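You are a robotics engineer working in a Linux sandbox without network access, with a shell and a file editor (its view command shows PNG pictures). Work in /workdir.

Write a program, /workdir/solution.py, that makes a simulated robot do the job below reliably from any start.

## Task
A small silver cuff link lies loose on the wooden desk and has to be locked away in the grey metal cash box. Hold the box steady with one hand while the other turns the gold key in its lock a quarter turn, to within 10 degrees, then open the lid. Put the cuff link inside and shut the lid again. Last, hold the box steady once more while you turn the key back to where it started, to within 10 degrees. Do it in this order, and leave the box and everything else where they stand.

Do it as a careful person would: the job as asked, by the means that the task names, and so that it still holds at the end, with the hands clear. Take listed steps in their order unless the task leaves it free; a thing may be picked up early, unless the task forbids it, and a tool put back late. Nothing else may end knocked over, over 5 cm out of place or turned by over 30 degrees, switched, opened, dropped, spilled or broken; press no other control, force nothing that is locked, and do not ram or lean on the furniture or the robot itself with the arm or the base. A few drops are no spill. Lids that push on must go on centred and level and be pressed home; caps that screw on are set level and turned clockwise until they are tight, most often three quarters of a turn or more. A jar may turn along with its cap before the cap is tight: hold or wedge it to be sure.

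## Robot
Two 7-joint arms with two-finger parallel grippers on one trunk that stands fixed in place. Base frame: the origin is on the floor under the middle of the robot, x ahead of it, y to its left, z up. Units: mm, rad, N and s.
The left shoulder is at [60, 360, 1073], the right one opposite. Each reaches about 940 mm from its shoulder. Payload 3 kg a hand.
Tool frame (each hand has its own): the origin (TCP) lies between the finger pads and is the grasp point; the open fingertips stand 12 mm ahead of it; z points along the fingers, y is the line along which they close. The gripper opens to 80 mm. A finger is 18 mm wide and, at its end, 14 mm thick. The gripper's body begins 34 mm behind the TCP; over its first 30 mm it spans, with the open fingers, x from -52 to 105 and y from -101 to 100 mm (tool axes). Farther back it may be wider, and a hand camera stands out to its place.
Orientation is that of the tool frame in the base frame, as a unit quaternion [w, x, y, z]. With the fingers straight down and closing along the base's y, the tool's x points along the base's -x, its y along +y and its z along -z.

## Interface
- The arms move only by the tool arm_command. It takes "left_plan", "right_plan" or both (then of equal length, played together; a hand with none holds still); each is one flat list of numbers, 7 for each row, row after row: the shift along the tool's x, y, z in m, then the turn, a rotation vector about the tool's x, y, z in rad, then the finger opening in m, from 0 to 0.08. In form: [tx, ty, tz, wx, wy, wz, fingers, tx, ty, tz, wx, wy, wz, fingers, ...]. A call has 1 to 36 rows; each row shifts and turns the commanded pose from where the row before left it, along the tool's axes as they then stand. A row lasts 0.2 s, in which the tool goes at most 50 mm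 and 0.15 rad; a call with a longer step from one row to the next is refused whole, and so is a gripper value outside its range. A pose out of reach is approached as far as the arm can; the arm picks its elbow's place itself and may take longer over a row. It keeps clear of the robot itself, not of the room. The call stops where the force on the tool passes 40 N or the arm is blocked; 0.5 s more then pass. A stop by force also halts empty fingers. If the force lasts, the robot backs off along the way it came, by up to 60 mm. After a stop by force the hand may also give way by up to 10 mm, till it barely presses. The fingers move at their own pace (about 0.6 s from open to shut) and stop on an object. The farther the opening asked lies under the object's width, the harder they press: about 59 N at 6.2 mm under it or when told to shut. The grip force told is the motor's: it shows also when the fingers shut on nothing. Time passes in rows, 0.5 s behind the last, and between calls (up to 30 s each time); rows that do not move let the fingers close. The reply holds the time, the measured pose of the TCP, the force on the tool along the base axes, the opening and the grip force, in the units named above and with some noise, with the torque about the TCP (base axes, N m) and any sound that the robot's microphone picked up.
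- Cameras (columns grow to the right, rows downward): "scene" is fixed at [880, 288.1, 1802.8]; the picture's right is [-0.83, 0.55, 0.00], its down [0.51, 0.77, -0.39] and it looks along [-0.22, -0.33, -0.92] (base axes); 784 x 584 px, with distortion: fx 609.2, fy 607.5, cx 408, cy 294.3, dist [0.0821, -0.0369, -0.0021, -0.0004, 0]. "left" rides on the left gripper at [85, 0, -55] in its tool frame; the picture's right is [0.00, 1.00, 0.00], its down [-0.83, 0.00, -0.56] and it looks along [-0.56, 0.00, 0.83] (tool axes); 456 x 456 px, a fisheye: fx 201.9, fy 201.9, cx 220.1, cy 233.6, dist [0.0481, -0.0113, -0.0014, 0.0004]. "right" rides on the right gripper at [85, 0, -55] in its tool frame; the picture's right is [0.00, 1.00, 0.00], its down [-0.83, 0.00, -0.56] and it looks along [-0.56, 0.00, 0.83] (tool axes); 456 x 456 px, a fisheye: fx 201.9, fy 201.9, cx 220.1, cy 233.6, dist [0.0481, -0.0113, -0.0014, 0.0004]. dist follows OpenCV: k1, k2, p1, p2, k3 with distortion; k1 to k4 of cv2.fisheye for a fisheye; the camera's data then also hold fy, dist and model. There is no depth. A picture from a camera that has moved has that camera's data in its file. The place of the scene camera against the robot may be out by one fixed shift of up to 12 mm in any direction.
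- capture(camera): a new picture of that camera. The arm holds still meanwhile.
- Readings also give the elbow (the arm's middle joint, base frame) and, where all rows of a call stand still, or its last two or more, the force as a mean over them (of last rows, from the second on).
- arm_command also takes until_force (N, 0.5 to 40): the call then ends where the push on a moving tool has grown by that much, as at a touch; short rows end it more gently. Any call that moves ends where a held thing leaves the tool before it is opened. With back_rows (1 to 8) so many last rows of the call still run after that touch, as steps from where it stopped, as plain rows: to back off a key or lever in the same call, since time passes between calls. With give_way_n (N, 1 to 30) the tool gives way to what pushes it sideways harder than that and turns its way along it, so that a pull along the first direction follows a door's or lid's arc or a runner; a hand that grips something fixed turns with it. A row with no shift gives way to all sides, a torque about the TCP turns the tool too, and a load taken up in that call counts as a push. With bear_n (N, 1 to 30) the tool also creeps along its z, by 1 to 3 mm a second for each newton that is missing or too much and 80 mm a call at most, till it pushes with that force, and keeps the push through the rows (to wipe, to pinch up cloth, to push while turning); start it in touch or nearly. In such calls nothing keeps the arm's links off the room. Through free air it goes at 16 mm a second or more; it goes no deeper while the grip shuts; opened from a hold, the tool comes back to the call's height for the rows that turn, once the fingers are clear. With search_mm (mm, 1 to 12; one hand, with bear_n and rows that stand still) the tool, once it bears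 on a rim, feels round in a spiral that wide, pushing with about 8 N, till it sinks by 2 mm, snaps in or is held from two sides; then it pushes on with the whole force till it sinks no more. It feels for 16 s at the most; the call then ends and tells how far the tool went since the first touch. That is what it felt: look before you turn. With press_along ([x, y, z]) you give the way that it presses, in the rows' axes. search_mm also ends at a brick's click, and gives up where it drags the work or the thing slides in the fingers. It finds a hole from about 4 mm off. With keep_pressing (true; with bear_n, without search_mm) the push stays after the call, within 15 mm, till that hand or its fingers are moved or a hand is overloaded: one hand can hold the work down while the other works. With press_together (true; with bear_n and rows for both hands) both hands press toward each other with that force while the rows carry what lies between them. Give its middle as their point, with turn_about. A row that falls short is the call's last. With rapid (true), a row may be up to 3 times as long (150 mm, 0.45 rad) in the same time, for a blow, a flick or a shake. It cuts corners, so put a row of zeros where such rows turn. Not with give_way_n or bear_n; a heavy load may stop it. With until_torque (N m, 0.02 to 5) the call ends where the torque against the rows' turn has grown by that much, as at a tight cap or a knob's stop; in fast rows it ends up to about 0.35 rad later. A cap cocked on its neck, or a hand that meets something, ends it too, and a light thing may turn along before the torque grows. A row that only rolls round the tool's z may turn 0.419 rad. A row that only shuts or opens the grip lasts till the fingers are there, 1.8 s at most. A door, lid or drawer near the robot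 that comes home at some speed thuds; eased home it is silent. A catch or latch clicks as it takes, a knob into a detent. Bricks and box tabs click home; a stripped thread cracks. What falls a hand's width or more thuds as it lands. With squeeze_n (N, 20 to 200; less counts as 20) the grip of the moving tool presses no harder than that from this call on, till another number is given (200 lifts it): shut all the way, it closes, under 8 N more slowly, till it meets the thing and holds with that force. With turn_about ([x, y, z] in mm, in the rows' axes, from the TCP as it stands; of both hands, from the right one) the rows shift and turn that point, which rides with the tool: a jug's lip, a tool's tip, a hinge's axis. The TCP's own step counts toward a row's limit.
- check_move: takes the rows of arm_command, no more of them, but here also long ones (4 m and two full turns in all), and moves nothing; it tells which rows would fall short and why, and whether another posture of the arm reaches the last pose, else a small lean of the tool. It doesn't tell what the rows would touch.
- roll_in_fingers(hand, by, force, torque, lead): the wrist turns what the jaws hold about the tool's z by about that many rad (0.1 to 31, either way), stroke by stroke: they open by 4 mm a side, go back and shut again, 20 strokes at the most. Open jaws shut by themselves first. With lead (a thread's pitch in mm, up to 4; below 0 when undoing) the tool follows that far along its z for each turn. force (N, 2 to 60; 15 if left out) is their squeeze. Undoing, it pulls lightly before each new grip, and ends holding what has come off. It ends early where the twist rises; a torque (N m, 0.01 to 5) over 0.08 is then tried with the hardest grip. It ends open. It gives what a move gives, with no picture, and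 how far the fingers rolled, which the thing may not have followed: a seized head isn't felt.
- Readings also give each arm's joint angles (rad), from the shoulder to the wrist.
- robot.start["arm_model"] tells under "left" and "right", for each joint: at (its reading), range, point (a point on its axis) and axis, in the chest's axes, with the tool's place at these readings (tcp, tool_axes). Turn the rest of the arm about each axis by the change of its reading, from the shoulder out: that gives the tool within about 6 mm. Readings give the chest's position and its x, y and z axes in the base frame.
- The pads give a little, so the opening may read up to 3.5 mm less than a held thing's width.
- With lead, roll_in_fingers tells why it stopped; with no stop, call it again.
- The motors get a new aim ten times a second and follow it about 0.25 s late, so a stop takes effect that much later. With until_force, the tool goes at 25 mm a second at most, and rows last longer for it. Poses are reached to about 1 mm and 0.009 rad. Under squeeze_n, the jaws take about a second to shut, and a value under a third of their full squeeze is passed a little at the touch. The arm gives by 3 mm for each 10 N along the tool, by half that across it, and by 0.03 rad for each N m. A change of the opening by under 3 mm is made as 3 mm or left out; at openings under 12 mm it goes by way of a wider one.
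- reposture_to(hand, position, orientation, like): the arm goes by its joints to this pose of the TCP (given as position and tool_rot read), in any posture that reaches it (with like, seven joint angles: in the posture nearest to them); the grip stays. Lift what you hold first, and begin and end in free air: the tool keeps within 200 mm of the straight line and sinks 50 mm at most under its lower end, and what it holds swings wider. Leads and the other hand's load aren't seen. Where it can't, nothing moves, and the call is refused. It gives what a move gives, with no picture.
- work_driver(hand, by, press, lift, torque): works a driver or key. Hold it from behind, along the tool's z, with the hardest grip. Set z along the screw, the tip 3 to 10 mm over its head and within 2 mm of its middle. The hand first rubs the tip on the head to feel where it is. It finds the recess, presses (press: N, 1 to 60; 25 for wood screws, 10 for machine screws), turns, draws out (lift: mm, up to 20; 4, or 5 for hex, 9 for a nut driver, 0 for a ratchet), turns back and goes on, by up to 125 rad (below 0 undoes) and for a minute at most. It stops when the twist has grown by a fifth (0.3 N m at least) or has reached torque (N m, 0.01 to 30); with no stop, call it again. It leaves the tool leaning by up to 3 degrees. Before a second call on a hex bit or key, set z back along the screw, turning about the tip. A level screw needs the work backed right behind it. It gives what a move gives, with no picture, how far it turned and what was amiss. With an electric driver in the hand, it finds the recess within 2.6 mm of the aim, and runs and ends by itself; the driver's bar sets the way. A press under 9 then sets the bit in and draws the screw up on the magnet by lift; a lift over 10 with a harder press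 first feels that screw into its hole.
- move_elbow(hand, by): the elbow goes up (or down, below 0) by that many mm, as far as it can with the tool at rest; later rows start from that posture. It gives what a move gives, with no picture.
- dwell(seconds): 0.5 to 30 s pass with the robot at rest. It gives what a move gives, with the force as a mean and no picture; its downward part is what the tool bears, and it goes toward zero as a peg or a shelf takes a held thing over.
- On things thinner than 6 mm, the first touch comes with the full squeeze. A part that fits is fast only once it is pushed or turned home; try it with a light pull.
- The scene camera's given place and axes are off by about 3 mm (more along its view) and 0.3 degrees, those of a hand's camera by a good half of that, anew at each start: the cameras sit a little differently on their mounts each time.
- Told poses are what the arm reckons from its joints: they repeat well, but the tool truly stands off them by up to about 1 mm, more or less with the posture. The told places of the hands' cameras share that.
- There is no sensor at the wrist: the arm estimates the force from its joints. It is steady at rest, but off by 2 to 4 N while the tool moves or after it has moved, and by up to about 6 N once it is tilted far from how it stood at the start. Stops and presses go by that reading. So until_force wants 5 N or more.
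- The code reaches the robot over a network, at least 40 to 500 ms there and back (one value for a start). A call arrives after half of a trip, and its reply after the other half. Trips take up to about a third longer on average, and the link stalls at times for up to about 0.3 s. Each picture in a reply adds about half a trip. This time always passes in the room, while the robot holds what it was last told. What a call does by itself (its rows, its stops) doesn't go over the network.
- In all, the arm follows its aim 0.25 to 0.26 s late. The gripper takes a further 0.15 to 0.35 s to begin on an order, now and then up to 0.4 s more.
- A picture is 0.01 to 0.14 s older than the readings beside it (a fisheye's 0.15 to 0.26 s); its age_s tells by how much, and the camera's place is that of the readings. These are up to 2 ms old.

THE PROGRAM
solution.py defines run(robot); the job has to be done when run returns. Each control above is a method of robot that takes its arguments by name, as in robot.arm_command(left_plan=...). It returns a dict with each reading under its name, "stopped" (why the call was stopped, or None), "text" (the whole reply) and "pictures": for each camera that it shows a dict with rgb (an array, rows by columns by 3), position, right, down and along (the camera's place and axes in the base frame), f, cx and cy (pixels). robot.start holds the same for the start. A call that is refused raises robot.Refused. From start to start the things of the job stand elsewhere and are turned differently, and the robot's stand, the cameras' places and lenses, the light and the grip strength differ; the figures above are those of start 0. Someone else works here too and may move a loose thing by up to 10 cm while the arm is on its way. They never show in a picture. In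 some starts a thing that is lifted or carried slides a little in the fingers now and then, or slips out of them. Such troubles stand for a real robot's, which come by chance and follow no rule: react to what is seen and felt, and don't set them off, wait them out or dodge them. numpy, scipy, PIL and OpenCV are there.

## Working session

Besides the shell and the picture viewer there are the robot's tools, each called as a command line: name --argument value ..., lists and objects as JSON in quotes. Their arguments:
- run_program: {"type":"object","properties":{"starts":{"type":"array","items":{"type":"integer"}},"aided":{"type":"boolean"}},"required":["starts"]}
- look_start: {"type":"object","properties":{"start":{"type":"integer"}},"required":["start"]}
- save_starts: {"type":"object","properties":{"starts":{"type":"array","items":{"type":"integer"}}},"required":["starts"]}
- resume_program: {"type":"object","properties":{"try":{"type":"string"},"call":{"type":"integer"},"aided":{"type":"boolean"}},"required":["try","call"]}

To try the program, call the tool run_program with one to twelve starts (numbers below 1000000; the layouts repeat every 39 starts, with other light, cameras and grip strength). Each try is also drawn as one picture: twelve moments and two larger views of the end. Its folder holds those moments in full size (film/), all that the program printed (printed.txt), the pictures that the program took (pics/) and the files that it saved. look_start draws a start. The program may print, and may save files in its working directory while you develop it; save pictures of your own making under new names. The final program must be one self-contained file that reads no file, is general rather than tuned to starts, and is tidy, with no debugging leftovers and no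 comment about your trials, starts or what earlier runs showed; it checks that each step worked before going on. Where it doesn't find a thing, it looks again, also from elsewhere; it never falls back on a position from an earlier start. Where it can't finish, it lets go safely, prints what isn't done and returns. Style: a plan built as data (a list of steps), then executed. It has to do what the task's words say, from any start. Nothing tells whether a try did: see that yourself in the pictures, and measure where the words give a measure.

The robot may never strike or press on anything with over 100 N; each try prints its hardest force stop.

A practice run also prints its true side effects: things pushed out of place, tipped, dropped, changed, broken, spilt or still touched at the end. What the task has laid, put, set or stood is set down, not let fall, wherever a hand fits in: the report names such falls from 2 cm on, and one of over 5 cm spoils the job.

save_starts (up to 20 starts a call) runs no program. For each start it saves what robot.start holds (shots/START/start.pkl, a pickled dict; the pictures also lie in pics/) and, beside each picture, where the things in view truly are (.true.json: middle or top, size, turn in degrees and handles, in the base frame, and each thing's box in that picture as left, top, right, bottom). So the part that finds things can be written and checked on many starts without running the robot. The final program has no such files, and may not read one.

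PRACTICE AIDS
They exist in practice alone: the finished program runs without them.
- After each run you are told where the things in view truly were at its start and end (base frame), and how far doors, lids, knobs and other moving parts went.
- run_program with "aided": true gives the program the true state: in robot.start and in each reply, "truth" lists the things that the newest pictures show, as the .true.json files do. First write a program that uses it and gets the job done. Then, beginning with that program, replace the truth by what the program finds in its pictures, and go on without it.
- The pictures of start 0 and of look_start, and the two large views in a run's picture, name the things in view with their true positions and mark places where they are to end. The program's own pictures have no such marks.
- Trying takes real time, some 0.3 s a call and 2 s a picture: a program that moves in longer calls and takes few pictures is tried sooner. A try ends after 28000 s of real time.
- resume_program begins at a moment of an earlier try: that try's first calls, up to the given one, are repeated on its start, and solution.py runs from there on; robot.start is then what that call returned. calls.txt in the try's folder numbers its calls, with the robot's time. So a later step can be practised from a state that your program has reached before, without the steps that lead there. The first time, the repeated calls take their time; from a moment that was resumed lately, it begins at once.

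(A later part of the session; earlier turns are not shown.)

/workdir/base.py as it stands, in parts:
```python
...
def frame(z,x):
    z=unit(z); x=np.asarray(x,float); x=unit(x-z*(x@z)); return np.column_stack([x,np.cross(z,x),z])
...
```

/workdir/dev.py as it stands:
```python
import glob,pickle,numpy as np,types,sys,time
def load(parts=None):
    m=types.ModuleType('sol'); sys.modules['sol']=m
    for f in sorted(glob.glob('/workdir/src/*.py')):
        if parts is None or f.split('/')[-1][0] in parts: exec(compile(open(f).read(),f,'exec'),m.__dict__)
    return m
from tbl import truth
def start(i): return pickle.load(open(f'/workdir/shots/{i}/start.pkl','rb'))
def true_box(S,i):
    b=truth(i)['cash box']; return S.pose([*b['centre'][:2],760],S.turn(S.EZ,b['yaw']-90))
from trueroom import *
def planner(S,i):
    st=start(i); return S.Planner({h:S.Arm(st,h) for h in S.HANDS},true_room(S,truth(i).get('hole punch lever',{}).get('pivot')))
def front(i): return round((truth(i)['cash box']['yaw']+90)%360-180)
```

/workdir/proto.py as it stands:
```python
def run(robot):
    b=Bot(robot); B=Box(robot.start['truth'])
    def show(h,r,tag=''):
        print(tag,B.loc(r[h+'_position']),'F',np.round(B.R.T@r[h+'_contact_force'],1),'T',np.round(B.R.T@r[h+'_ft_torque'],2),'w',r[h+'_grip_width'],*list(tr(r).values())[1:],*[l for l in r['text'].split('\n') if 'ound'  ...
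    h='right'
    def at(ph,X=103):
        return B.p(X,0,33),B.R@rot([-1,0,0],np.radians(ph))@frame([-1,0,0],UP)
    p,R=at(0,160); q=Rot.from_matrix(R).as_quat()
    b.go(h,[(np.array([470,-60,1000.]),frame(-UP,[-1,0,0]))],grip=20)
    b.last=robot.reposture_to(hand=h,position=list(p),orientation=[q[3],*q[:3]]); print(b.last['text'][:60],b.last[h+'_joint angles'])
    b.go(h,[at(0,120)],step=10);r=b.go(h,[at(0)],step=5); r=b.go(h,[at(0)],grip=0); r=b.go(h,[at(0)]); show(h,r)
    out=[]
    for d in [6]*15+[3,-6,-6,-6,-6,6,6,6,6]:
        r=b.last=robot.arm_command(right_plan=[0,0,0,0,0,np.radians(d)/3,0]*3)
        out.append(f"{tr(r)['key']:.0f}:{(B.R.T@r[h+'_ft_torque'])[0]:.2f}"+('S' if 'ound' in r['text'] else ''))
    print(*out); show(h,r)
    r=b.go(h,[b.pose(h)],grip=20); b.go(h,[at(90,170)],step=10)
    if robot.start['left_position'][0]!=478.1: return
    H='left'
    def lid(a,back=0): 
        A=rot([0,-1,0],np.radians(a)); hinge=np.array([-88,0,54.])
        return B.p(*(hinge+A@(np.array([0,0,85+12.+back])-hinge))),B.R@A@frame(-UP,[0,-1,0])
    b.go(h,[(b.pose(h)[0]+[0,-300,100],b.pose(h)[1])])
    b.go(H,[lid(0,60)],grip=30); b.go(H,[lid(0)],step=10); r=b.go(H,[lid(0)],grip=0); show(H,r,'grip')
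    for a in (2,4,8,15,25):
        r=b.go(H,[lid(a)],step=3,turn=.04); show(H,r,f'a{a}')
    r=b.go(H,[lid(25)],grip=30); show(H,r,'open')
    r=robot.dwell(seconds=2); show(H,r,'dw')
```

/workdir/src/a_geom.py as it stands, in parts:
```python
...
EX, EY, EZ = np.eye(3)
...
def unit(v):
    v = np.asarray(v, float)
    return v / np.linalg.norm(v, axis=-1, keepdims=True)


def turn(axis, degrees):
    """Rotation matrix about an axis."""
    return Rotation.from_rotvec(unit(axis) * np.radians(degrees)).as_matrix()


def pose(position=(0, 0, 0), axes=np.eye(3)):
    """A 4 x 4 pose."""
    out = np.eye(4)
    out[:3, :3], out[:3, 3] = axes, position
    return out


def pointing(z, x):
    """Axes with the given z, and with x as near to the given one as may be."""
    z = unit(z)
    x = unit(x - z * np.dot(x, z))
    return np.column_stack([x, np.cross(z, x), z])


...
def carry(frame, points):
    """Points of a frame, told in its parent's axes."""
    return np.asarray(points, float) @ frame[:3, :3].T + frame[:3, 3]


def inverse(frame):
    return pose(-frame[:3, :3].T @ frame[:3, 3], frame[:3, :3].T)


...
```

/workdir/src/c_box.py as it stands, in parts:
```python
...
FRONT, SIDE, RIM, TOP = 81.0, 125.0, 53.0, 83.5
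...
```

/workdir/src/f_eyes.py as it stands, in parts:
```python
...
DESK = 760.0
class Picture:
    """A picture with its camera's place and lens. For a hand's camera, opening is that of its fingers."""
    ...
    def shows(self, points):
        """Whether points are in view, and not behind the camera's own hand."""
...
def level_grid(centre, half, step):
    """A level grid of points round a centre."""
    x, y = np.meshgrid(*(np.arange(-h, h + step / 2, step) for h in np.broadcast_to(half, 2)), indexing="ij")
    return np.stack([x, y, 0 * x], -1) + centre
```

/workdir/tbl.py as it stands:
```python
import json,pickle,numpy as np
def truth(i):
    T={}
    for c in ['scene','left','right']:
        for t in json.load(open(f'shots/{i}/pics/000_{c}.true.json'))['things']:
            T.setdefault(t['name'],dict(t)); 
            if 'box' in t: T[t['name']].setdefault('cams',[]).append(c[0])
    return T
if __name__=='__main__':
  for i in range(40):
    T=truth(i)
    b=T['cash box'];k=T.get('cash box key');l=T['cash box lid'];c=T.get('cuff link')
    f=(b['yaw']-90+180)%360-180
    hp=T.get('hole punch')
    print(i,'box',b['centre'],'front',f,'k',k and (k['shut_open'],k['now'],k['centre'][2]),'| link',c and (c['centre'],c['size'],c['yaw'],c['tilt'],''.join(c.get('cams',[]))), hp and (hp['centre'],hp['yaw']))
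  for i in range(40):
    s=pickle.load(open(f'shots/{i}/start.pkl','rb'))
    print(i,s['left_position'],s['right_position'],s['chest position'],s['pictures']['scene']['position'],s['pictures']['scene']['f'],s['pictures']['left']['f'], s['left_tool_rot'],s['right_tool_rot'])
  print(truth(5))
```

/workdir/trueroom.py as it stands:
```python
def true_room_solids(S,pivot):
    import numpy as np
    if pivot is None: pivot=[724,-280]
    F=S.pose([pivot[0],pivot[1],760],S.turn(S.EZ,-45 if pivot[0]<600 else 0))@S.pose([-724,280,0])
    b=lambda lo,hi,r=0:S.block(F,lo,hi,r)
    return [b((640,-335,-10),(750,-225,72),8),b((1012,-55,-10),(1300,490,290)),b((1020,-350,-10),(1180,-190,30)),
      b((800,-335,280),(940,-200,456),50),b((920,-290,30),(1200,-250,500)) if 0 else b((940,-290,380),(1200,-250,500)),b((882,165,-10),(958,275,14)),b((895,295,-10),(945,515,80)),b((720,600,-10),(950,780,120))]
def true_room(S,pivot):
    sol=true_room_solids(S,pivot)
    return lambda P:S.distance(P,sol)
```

View /workdir/v/a.png

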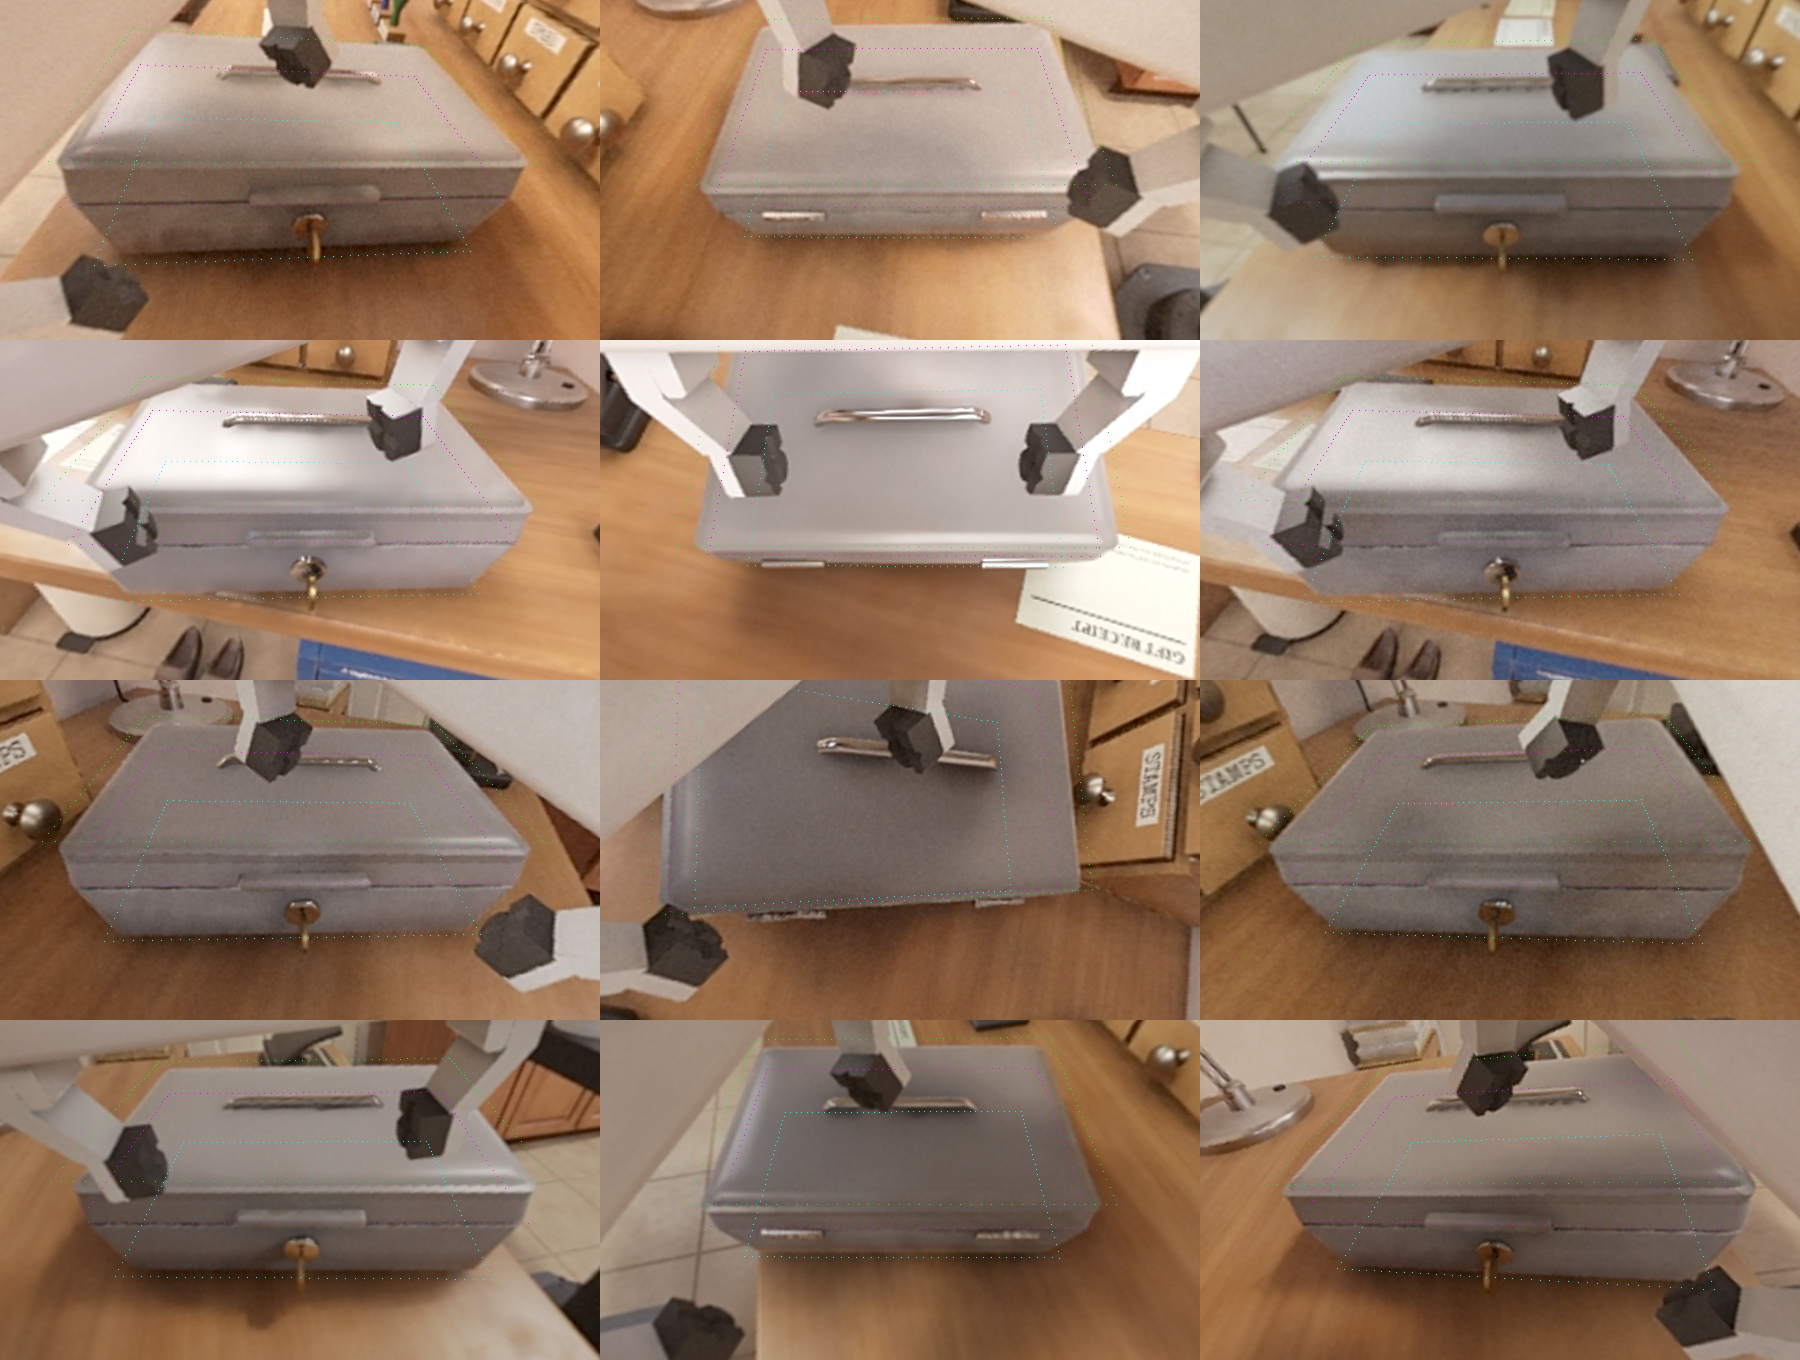

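```bash
cd /workdir; cat > src/h_find.py <<'E'


# ---------------------------------------------------------------- finding the box

SHOULDER = 76.0         # the lid's sides end at this height, and its top is domed above that
CORNER = 5.0
BACK = 81.0


def warmth(colours):
    """About 0.4 for wood and brass, and about 0 for grey and white."""
    return (colours[..., 0] - colours[..., 2]) / (colours.sum(-1) + 20)


def box_guesses(pictures, most=4, step=6.0):
    """Poses at which a grey top of the box's size shows in all pictures. Its front and back are not told apart."""
    grid = level_grid((750, 50, DESK + SHOULDER), (450, 750), step)
    grey, weight = 0, 1e-3
    for picture in pictures:
        colours, seen = picture.colours(grid), picture.shows(grid)
        grey = grey + seen * (1.3 - warmth(colours) / 0.2).clip(0, 1) * (colours.mean(-1) / 60).clip(0, 1)
        weight = weight + seen
    grey = np.float32(grey / weight) ** 2
    patch, scores = level_grid((0, 0, 0), 186, step), []
    for heading in range(0, 180, 4):
        out = (np.abs(patch @ turn(EZ, heading))[..., :2] - [FRONT, SIDE]).max(-1)
        inside, around = out < 0, (out > 0) & (out < 36)
        scores.append(cv2.filter2D(grey, -1, inside / inside.sum() - around / around.sum()))
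    best, guesses = np.max(scores, 0), []
    for _ in range(most):
        at = np.unravel_index(best.argmax(), best.shape)
        guesses.append(pose(grid[at] - SHOULDER * EZ, turn(EZ, 4 * np.argmax([score[at] for score in scores]))))
        best[np.linalg.norm(grid - grid[at], axis=-1) < 80] = -1
    return guesses


def box_edges(eye):
    """Points on the shut box's outline and seam as an eye sees them, the edges' directions, and which are the seam's."""
    points, ways, seam = [], [], []
    half = np.array([FRONT, SIDE, 0])
    for normal, way in ((EX, EY), (-EX, EY), (EY, EX), (-EY, EX)):
        length = half @ way - 14
        line = normal * half + np.arange(-length, length, 4)[:, None] * way
        facing = (eye - line[0]) @ normal > 0
        for height in (0.5, RIM + 0.5) if facing else (SHOULDER,):
            keep = ~(facing & (normal[0] > 0) & (np.abs(line[:, 1]) < 40))
            points += list(line[keep] + height * EZ)
            ways += [way] * keep.sum()
            seam += [height == RIM + 0.5] * keep.sum()
    for signs in itertools.product((-1, 1), (-1, 1), [0]):
        if np.prod(((eye - signs * half) * signs)[:2]) < 0:
            centre = signs * (half - CORNER)
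            across = unit(np.cross(eye - centre, EZ))
            for height in np.arange(6, SHOULDER - 5, 3):
                points.append(centre + CORNER * across * np.sign(across @ signs) + height * EZ)
                ways.append(EZ)
                seam.append(False)
    return np.array(points), np.array(ways), np.array(seam)


def edge_profiles(picture, points, ways, lines, offsets):
    """How well an edge, or a thin dark line, shows at offsets across each point; and the directions of the offsets."""
    across = unit(np.cross(ways, points - picture.position))
    pixel = np.linalg.norm(points - picture.position, axis=1)[:, None] / picture.focal[0]

    def colours(pixels):
        spots = points[:, None] + (offsets + pixels * pixel)[..., None] * across[:, None]
        colour = sum(picture.colours(spots + k * ways[:, None]) for k in (-1.5, 0, 1.5)).clip(0) / 3
        return np.stack([np.log(colour.mean(-1) + 20), 3 * warmth(colour)], -1)

    before, after = colours(-1.0), colours(1.0)
    dark = np.minimum(colours(-1.7), colours(1.7))[..., 0] - colours(0)[..., 0]
    strength = np.where(lines[:, None], 3 * dark.clip(0), np.linalg.norm(after - before, axis=-1))
    return strength / (strength + 0.25), across


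def fit_box(pictures, box, spread):
    """Shifts and turns a guess, by up to about the spread, till the edges fit. Also tells how well they do."""
    while True:
        offsets, profiles, levers = np.linspace(-3, 3, 97) * spread, [], []
        for picture in pictures:
            points, ways, seam = box_edges(carry(inverse(box), picture.position))
            seen = picture.shows(carry(box, points))
            if seen.any():
                profile, across = edge_profiles(picture, carry(box, points[seen]), ways[seen] @ box[:3, :3].T,
                                                seam[seen], offsets)
                across = across @ box[:3, :3]
                profiles.append(profile)
                levers.append(np.column_stack([across[:, :2], np.cross(points[seen], across)[:, 2] / SIDE]))
        if not profiles:
            return box, 0.0
        profiles, levers = np.vstack(profiles), np.vstack(levers)
        moves = np.array(list(itertools.product(np.linspace(-1, 1, 13), repeat=3)))
        scores = profiles[np.arange(len(levers)), np.int32(48.5 + 16 * moves @ levers.T).clip(0, 96)].mean(1)
        x, y, arc = moves[scores.argmax()] * spread
        box = box @ pose((x, y, 0), turn(EZ, np.degrees(arc / SIDE)))
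        if spread < 2:
            return box, scores.max()
        spread /= 3
E
cat > t_box.py <<'E'
import pickle,sys,numpy as np,cv2,time
from dev import *
S=load()
def err(b,t):
    m=S.inverse(t)@b; a=(np.degrees(np.arctan2(m[1,0],m[0,0]))+90)%180-90
    return f'({m[0,3]:5.1f},{m[1,3]:5.1f},{a:5.1f})'
def align(b,t): return b if b[:3,0]@t[:3,0]>0 else b@S.pose(axes=S.turn(S.EZ,180))
if sys.argv[1]=='s':
  for i in range(39):
    st=start(i); t=true_box(S,i); pics=[S.Picture(p,80) for p in st['pictures'].values()]
    t0=time.time(); g=S.box_guesses(pics); f=[S.fit_box(pics,b,14) for b in g]
    print(i,err(g[0],t),err(f[0][0],t),np.round([x[1] for x in f],2),round(time.time()-t0,1))
else:
 for r in sys.argv[1:]:
  d=pickle.load(open(r+'/shots.pkl','rb')); t=d['box']
  pics=[S.Picture(*d[h][0][:2]) for h in S.HANDS]; g=S.box_guesses(pics+[S.Picture(d['start']['pictures']['scene'])]); f=[S.fit_box(pics,b,14) for b in g]
  print(r,err(g[0],t),err(f[0][0],t),np.round([x[1] for x in f],2))
  L=[]
  for n,h,(p,w,_) in d['looks']:
    if n!='link': L.append(S.Picture(p,w)); b,s=S.fit_box(L[-1:],align(f[0][0],t),9); print('  ',n,h,err(b,t),round(s,2))
  b,s=S.fit_box(L,align(f[0][0],t),9); print('   all',err(b,t),round(s,2))
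E
python3 t_box.py runs/023_*; python3 t_box.py s
```

```text
runs/023_start1 (  2.1, -7.3, -1.0) (  5.9,  3.0,  0.5) [0.41 0.36 0.24 0.27]
   front left ( -2.3,  6.2,  0.5) 0.51
   back left (  8.6, -1.5,  0.4) 0.44
   front right (  4.8, -2.9,  0.4) 0.46
   all ( -2.0, -1.8,  0.2) 0.39
runs/023_start18 (  0.3,  7.3, -0.0) (  0.3, -1.3, -1.0) [0.53 0.28 0.26 0.  ]
   front left (  2.7,  2.3, -0.2) 0.53
   back left ( -2.0, -0.4,  0.2) 0.65
   front right (  2.4, -3.1, -0.1) 0.51
   all ( -2.2, -1.4,  0.0) 0.47
runs/023_start25 (  3.1,  0.7, -1.0) ( -0.4,  8.0,  0.7) [0.43 0.35 0.24 0.24]
   front left ( -4.7,  3.2, -0.2) 0.48
   back left (  0.5,  1.4,  0.1) 0.43
   front right ( -4.3, -0.2, -0.2) 0.48
   all (  1.2,  0.6, -0.3) 0.42
runs/023_start7 (  0.1,  4.1, -1.0) ( -0.4, -3.9,  0.8) [0.47 0.25 0.29 0.25]
   front left ( -6.1, -0.2,  0.0) 0.47
   back left (  3.5,  3.0, -0.2) 0.41
   front right (  2.1,  0.8,  0.4) 0.54
   all ( -2.2,  0.5,  3.2) 0.34
0 ( -0.1,  8.1,  1.0) ( -0.4,  8.3,  0.0) [0.38 0.33 0.31 0.26] 1.1
1 (  2.1, -7.3, -1.0) ( -0.3,  2.1,  0.9) [0.37 0.3  0.24 0.24] 0.9
2 (  2.1,  2.9, -2.0) ( -2.1,  7.2,  0.6) [0.41 0.36 0.29 0.36] 1.2
3 ( -0.7, -5.1, -1.0) (  0.2,  2.5, -0.4) [0.46 0.26 0.27 0.3 ] 1.3
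4 (  5.1,  0.2, -1.0) (  0.6, -0.7,  0.7) [0.4  0.26 0.27 0.34] 1.2
5 ( -8.2, -3.8,  1.0) (  1.4, -5.2,  0.6) [0.44 0.32 0.32 0.16] 1.3
6 (  1.5, -9.1, -1.0) ( -0.4,  1.3, -0.5) [0.4  0.39 0.24 0.22] 1.3
7 (  0.1,  4.1, -1.0) (  1.0, -2.9,  0.4) [0.47 0.35 0.3  0.36] 1.2
8 ( -1.2,  7.5,  0.0) ( -4.8, -2.5,  0.1) [0.42 0.4  0.24 0.25] 1.3
9 (  1.2, -2.9, -1.0) ( -1.6, -0.8, -0.0) [0.43 0.26 0.32 0.25] 1.4
10 ( -4.7, -2.6, -1.0) ( -1.8, -0.1, -0.4) [0.45 0.33 0.26 0.28] 1.5
11 ( -3.5, 14.1,  0.0) ( -3.0, -0.1, -0.4) [0.4  0.21 0.26 0.35] 1.3
12 (  1.5, -6.9,  2.0) ( -0.2,  2.6,  0.8) [0.42 0.22 0.27 0.25] 1.4
13 (  9.9, -8.4,  1.0) (  2.8,  0.0,  0.2) [0.4  0.24 0.22 0.21] 1.4
14 ( -5.4, -0.0,  0.0) (  2.1, -1.3,  0.2) [0.43 0.25 0.2  0.25] 1.1
15 ( -0.1, -2.2, -1.0) (  2.1,  1.1, -0.3) [0.42 0.31 0.22 0.27] 1.1
16 (  2.4,  6.6, -4.0) (  0.3, -3.1, -0.9) [0.38 0.29 0.25 0.2 ] 1.7
17 (  0.4,  4.0,  0.0) ( -2.4, -4.6,  0.5) [0.44 0.26 0.42 0.23] 1.3
18 (  0.3,  7.3, -0.0) (  0.5, -1.0, -0.4) [0.52 0.26 0.22 0.35] 1.2
19 (  8.2,  0.6, -2.0) (  2.8,  1.5, -0.5) [0.47 0.22 0.29 0.2 ] 1.1
20 (  0.1,  5.1,  0.0) ( -0.7, -1.9,  0.2) [0.42 0.4  0.26 0.24] 1.3
21 (  0.4, -5.1, -2.0) ( -0.1,  2.2,  0.1) [0.44 0.33 0.22 0.12] 1.1
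22 ( -2.0, -0.1,  0.0) ( -1.0,  0.7, -0.1) [0.42 0.27 0.38 0.33] 1.1
23 ( -7.9, -1.1, -2.0) (-10.9,  4.1, -0.5) [0.34 0.27 0.23 0.22] 1.2
24 (  4.0,  3.2, -2.0) (  2.3, -2.7,  0.5) [0.43 0.18 0.39 0.2 ] 1.0
25 (  3.1,  0.7, -1.0) ( -3.6,  4.9, -1.5) [0.42 0.31 0.25 0.19] 1.2
26 (  8.5, -0.0,  1.0) (  6.2, -1.9, -0.3) [0.47 0.33 0.28 0.4 ] 0.9
27 ( -4.7,  2.0,  0.0) (  2.3, -4.2,  1.2) [0.42 0.25 0.35 0.25] 1.5
28 (  6.6, -1.2,  1.0) (  0.4, -2.9,  0.3) [0.44 0.3  0.33 0.33] 1.2
29 (  0.6,  7.3,  1.0) ( -0.7, -4.7, -0.2) [0.43 0.28 0.2  0.33] 1.1
30 (  5.2,  2.9,  1.0) ( -0.4,  0.8,  0.0) [0.45 0.3  0.24 0.26] 1.3
31 ( -3.0, -3.3, -1.0) ( -1.4, -2.9, -0.5) [0.45 0.34 0.31 0.24] 1.4
32 (  0.2,  4.5, -1.0) (  0.9,  2.4,  0.1) [0.45 0.32 0.25 0.21] 1.5
33 (  0.2, -1.0, -1.0) ( -1.4, -3.0, -0.3) [0.47 0.37 0.29 0.29] 1.5
34 ( -2.9,  7.5,  1.0) ( -2.6,  6.0, -0.4) [0.48 0.3  0.24 0.33] 1.3
35 (  4.0, -9.2,  0.0) (  2.0,  2.2,  0.4) [0.47 0.26 0.36 0.24] 1.3
36 (  5.4,  0.0,  0.0) (  3.8,  2.9, -0.4) [0.48 0.41 0.26 0.26] 1.5
37 (  1.5, -9.1, -1.0) ( -3.4,  6.0,  0.1) [0.38 0.43 0.27 0.21] 1.2
38 (  3.7, -9.8, -2.0) (  2.8,  0.3, -0.2) [0.47 0.38 0.27 0.3 ] 1.3
```

```bash
cd /workdir; cat > t_cal.py <<'E'
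import pickle,sys,numpy as np,cv2,time
from dev import *
S=load()
off=np.linspace(-12,12,97)
def cls(p,w,s):
    if w[2]: return 'V%+d%+d'%(np.sign(p[0]),np.sign(p[1]))
    side=('F' if p[0]>0 else 'B') if w[1] else ('L' if p[1]>0 else 'R')
    return side+('seam' if s else 'foot' if p[2]<5 else 'top')
for r in sys.argv[1:]:
  d=pickle.load(open(r+'/shots.pkl','rb')); box=d['box']
  for n,h,(p,w,_) in d['looks']:
    if n=='link': continue
    P=S.Picture(p,w); eye=S.carry(S.inverse(box),P.position); pts,ways,seam=S.box_edges(eye); ok=P.shows(S.carry(box,pts)); pts,ways,seam=pts[ok],ways[ok],seam[ok]
    pr,ac=S.edge_profiles(P,S.carry(box,pts),ways@box[:3,:3].T,seam,off); ac=ac@box[:3,:3]
    c=np.array([cls(*x) for x in zip(pts,ways,seam)]); o=[]
    for k in sorted(set(c)):
        m=c==k
        if m.sum()<8: continue
        a=ac[m].mean(0); out=np.sign(pts[m].mean(0)*[1,1,0]*(1-ways[m][0])); sg=np.sign(a@out); q=pr[m].mean(0)
        o.append(f'{k} {sg*off[q.argmax()]:+.1f}({q.max():.1f},z{sg*a[2]:+.1f})')
    print(r[-2:],n[0],h[0],eye.round().astype(int),' '.join(o))
E
python3 t_cal.py runs/023_*
```

```text
t1 f l [202 -30 188] Btop +7.0(0.7,z+0.9) Ffoot -6.8(0.7,z-0.5) Fseam -1.8(0.7,z-0.7) Ltop +4.0(0.7,z+0.8) V+1+1 -0.0(0.4,z-0.0) V+1-1 -6.0(0.4,z+0.0)
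t1 b l [-177   -3  250] Bfoot -2.2(0.6,z-0.4) Bseam -7.8(0.6,z-0.4) Ftop +2.0(0.7,z+0.8) Ltop -1.8(0.7,z+0.6) Rtop +1.2(0.5,z+0.6) V-1+1 -0.5(0.6,z+0.0)
t1 f r [207   6 188] Btop +2.5(0.5,z+0.9) Ffoot -1.8(0.6,z-0.6) Fseam +3.5(0.6,z-0.7) Ltop -1.5(0.5,z+0.7) V+1+1 -0.8(0.5,z-0.0)
18 f l [206 -14 189] Btop +1.0(0.5,z+0.9) Ffoot -2.8(0.7,z-0.6) Fseam +2.0(0.8,z-0.7) Rtop -1.5(0.7,z+0.7) V+1-1 -0.5(0.5,z+0.0)
18 b l [-74  75 250] Btop +2.2(0.7,z+0.0) Ftop +1.5(0.8,z+0.7) Rtop -0.0(0.8,z+0.8)
18 f r [205  23 188] Btop +3.5(0.4,z+0.9) Ffoot -2.2(0.7,z-0.6) Fseam +1.8(0.8,z-0.7) Rtop +2.0(0.8,z+0.8) V+1+1 -2.2(0.5,z-0.0) V+1-1 +2.2(0.6,z+0.0)
25 f l [206 -17 189] Btop +2.2(0.8,z+0.9) Ffoot -4.0(0.6,z-0.6) Fseam +1.0(0.7,z-0.7) Ltop +1.2(0.7,z+0.8) V+1+1 +0.8(0.4,z-0.0)
25 b l [-114   -9  263] Bfoot -2.5(0.7,z-0.1) Bseam +3.5(0.3,z-0.2) V-1+1 +0.2(0.6,z+0.0) V-1-1 +0.5(0.4,z-0.0)
25 f r [206 -17 188] Btop +2.8(0.8,z+0.9) Ffoot -3.2(0.6,z-0.6) Fseam +1.2(0.7,z-0.7) Ltop -0.8(0.8,z+0.8) V+1+1 -1.0(0.5,z-0.0)
t7 f l [206   6 189] Btop +2.0(0.7,z+0.9) Ffoot -5.0(0.6,z-0.6) Fseam -0.0(0.6,z-0.7) Ltop -1.5(0.6,z+0.7) V+1+1 -4.0(0.4,z-0.0) V+1-1 -5.8(0.4,z+0.0)
t7 b l [-178   -4  249] Bfoot -3.8(0.6,z-0.4) Bseam -8.2(0.4,z-0.4) Ftop +1.0(0.7,z+0.8) Ltop -2.2(0.5,z+0.6) Rtop -3.0(0.6,z+0.6) V-1+1 -1.5(0.4,z+0.0) V-1-1 -1.5(0.5,z-0.0)
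t7 f r [198  42 188] Btop +2.0(0.7,z+0.9) Ffoot -3.0(0.7,z-0.5) Fseam +1.8(0.6,z-0.7) Rtop -0.0(0.7,z+0.8) V+1-1 -0.5(0.5,z+0.0)
```

```bash
cd /workdir; cat > v_tip.py <<'E'
from dev import *
import cv2
S=load()
ims=[];acc=[]
for i in range(40):
    st=start(i)
    for h in S.HANDS:
        P=S.Picture(st['pictures'][h],80)
        tool=P.frame@S.inverse(S.pose(S.LENS,S.LENS_AXES))
        n=S.unit(np.array([0,0,5.])-S.LENS); up=np.cross(S.EY,n)
        y,v=np.meshgrid(np.arange(-75,75,.25),np.arange(-20,20,.25))
        g=np.array([0,0,5.])+y[...,None]*S.EY+v[...,None]*up
        im=P.colours(S.carry(tool,g)).clip(0,255); acc.append(im)
acc=np.array(acc)
tiles=list(acc[:11])+[np.median(acc,0)]
cv2.imwrite('v/a.png',np.vstack([np.hstack(tiles[k:k+3]) for k in range(0,12,3)])[...,::-1])
print(n,up)
E
python3 v_tip.py
```

```text
[-0.81696786  0.          0.5766832 ] [ 0.5766832  -0.          0.81696786][ WARN:0@2.037] global loadsave.cpp:1063 imwrite_ Unsupported depth image for selected encoder is fallbacked to CV_8U.
```

View /workdir/v/a.png

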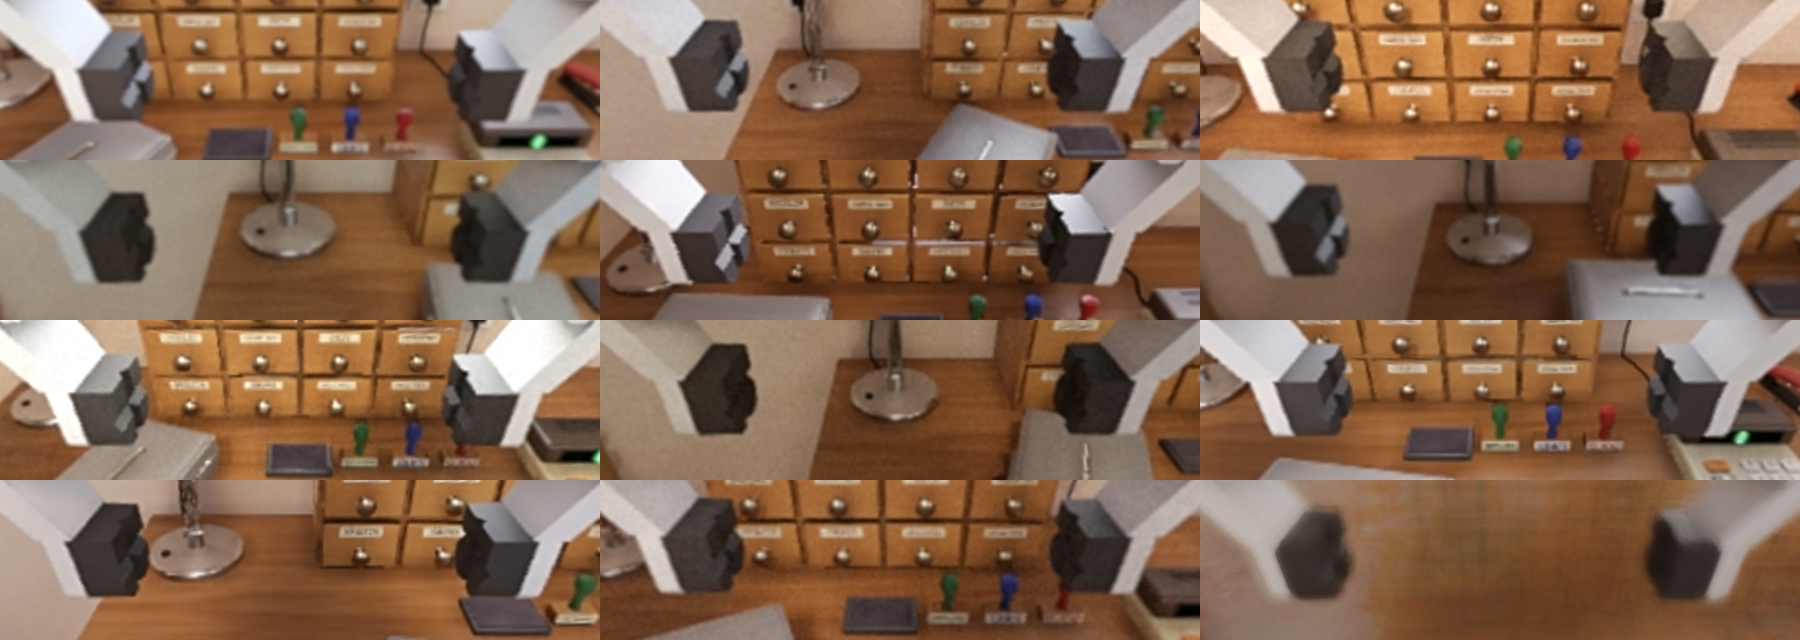

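```bash
cd /workdir; cat > v_tip.py <<'E'
from dev import *
import cv2
from scipy import optimize
S=load()
pics=[];
for i in range(40):
    st=start(i)
    for h in S.HANDS:
        P=S.Picture(st['pictures'][h],80); P.frame=S.pose(S.LENS,S.LENS_AXES); pics.append(P)
st=start(3); p=st['pictures']['left']; H=S.pose(st['left_position'],S.pointing(-S.EZ,-S.EX)); print(S.inverse(H)@S.Picture(p).frame)
def grid(step):
    y,z=np.meshgrid(np.r_[np.arange(-72,-32,step),np.arange(32+step,72+step,step)],np.arange(-26,20,step))
    return np.stack([9+0*y,y,z],-1)
g=grid(.5)
def feat(P,d):
    L=np.log(P.colours(g+d).clip(0).mean(-1)+20); L=cv2.GaussianBlur(L,(0,0),1.2)
    m=np.hypot(cv2.Sobel(L,-1,1,0),cv2.Sobel(L,-1,0,1))/8; return m/(m+.06)
D=np.zeros((80,3))
for it in range(4):
    Tm=np.mean([feat(P,d) for P,d in zip(pics,D)],0); Tm=Tm-cv2.GaussianBlur(Tm,(0,0),8); Tm[:,76:84]=0
    for k,P in enumerate(pics):
        D[k]=optimize.minimize(lambda d:-(feat(P,d)*Tm).sum(),D[k],method='Nelder-Mead',options=dict(initial_simplex=D[k]+np.vstack([np.zeros(3),np.eye(3)*2]),xatol=.05,fatol=1e9)).x
    D-=D.mean(0)
print((D@S.LENS_AXES).std(0),np.abs(D@S.LENS_AXES).max(0)); np.save('v/D.npy',D)
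g=grid(.08)
im=np.mean([P.colours(g+d).clip(0,255) for P,d in zip(pics,D)],0); im=np.uint8(im).copy()
for y in range(-70,71,5):
    if abs(y)>32:
        c=np.abs(g[0,:,1]-y).argmin(); im[::5,c]=(0,255,0); cv2.putText(im,str(y),(c-10,12),0,.4,(0,0,255))
for z in range(-25,20,5):
    r=np.abs(g[:,0,2]-z).argmin(); im[r,::5]=(0,255,0); cv2.putText(im,str(z),(490,r+4),0,.4,(0,0,255))
cv2.imwrite('v/a.png',im[...,::-1])
E
python3 v_tip.py
```

```text
[[ 1.800e-03 -8.269e-01 -5.623e-01  8.530e+01]
 [ 1.000e+00  5.000e-04  2.300e-03 -1.000e+00]
 [-1.500e-03 -5.623e-01  8.269e-01 -5.520e+01]
 [ 0.000e+00  0.000e+00  0.000e+00  1.000e+00]]
[1.20345982 0.94917454 1.78354324] [3.86956389 2.15930961 4.4453663 ]
```

View /workdir/v/a.png

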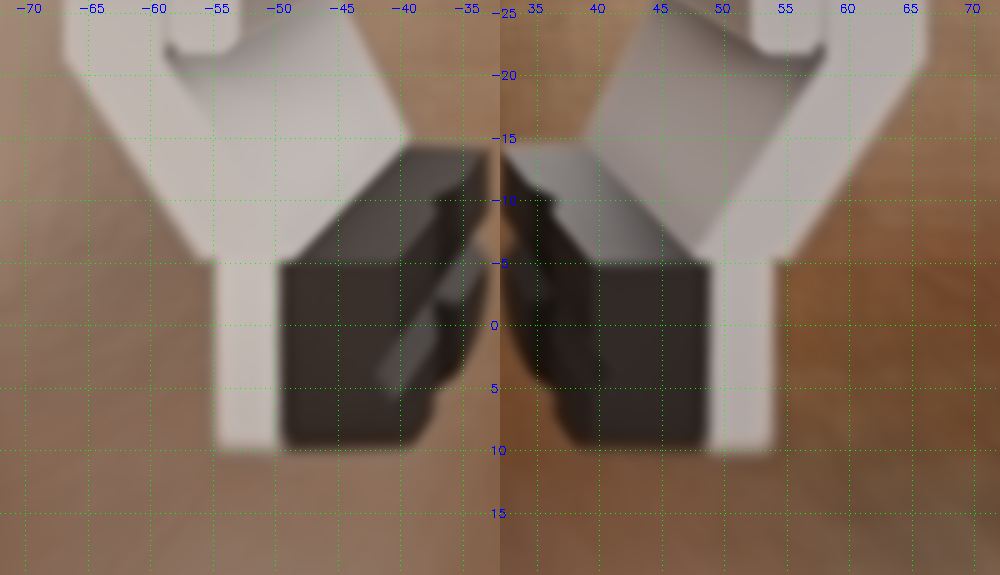

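```bash
cd /workdir; python3 - <<'E'
import re
s=open('v_tip.py').read()
s=s.replace("P.frame=S.pose(S.LENS,S.LENS_AXES); pics","w,*xyz=st[h+'_tool_rot']; P.frame=S.inverse(S.pose(st[h+'_position'],S.Rotation.from_quat([*xyz,w]).as_matrix()))@P.frame; pics")
s=s.replace("def grid","print('told std',np.std([P.frame[:3,3] for P in pics],0),np.mean([P.frame[:3,3] for P in pics],0))\ndef grid",1)
s=s.replace("np.save(","print('L/R',D[0::2].mean(0),D[1::2].mean(0)); np.save(")
open('v_tip.py','w').write(s)
E
python3 v_tip.py | tail -3
```

```text
told std [0.60233819 0.58944268 0.47981153] [ 8.51157960e+01  3.72346688e-02 -5.46310194e+01]
[1.37484922 1.03169839 1.94605304] [4.08669235 2.74236936 5.74322022]
L/R [-0.06081948  0.03545098 -0.3178295 ] [ 0.06081948 -0.03545098  0.3178295 ]
```

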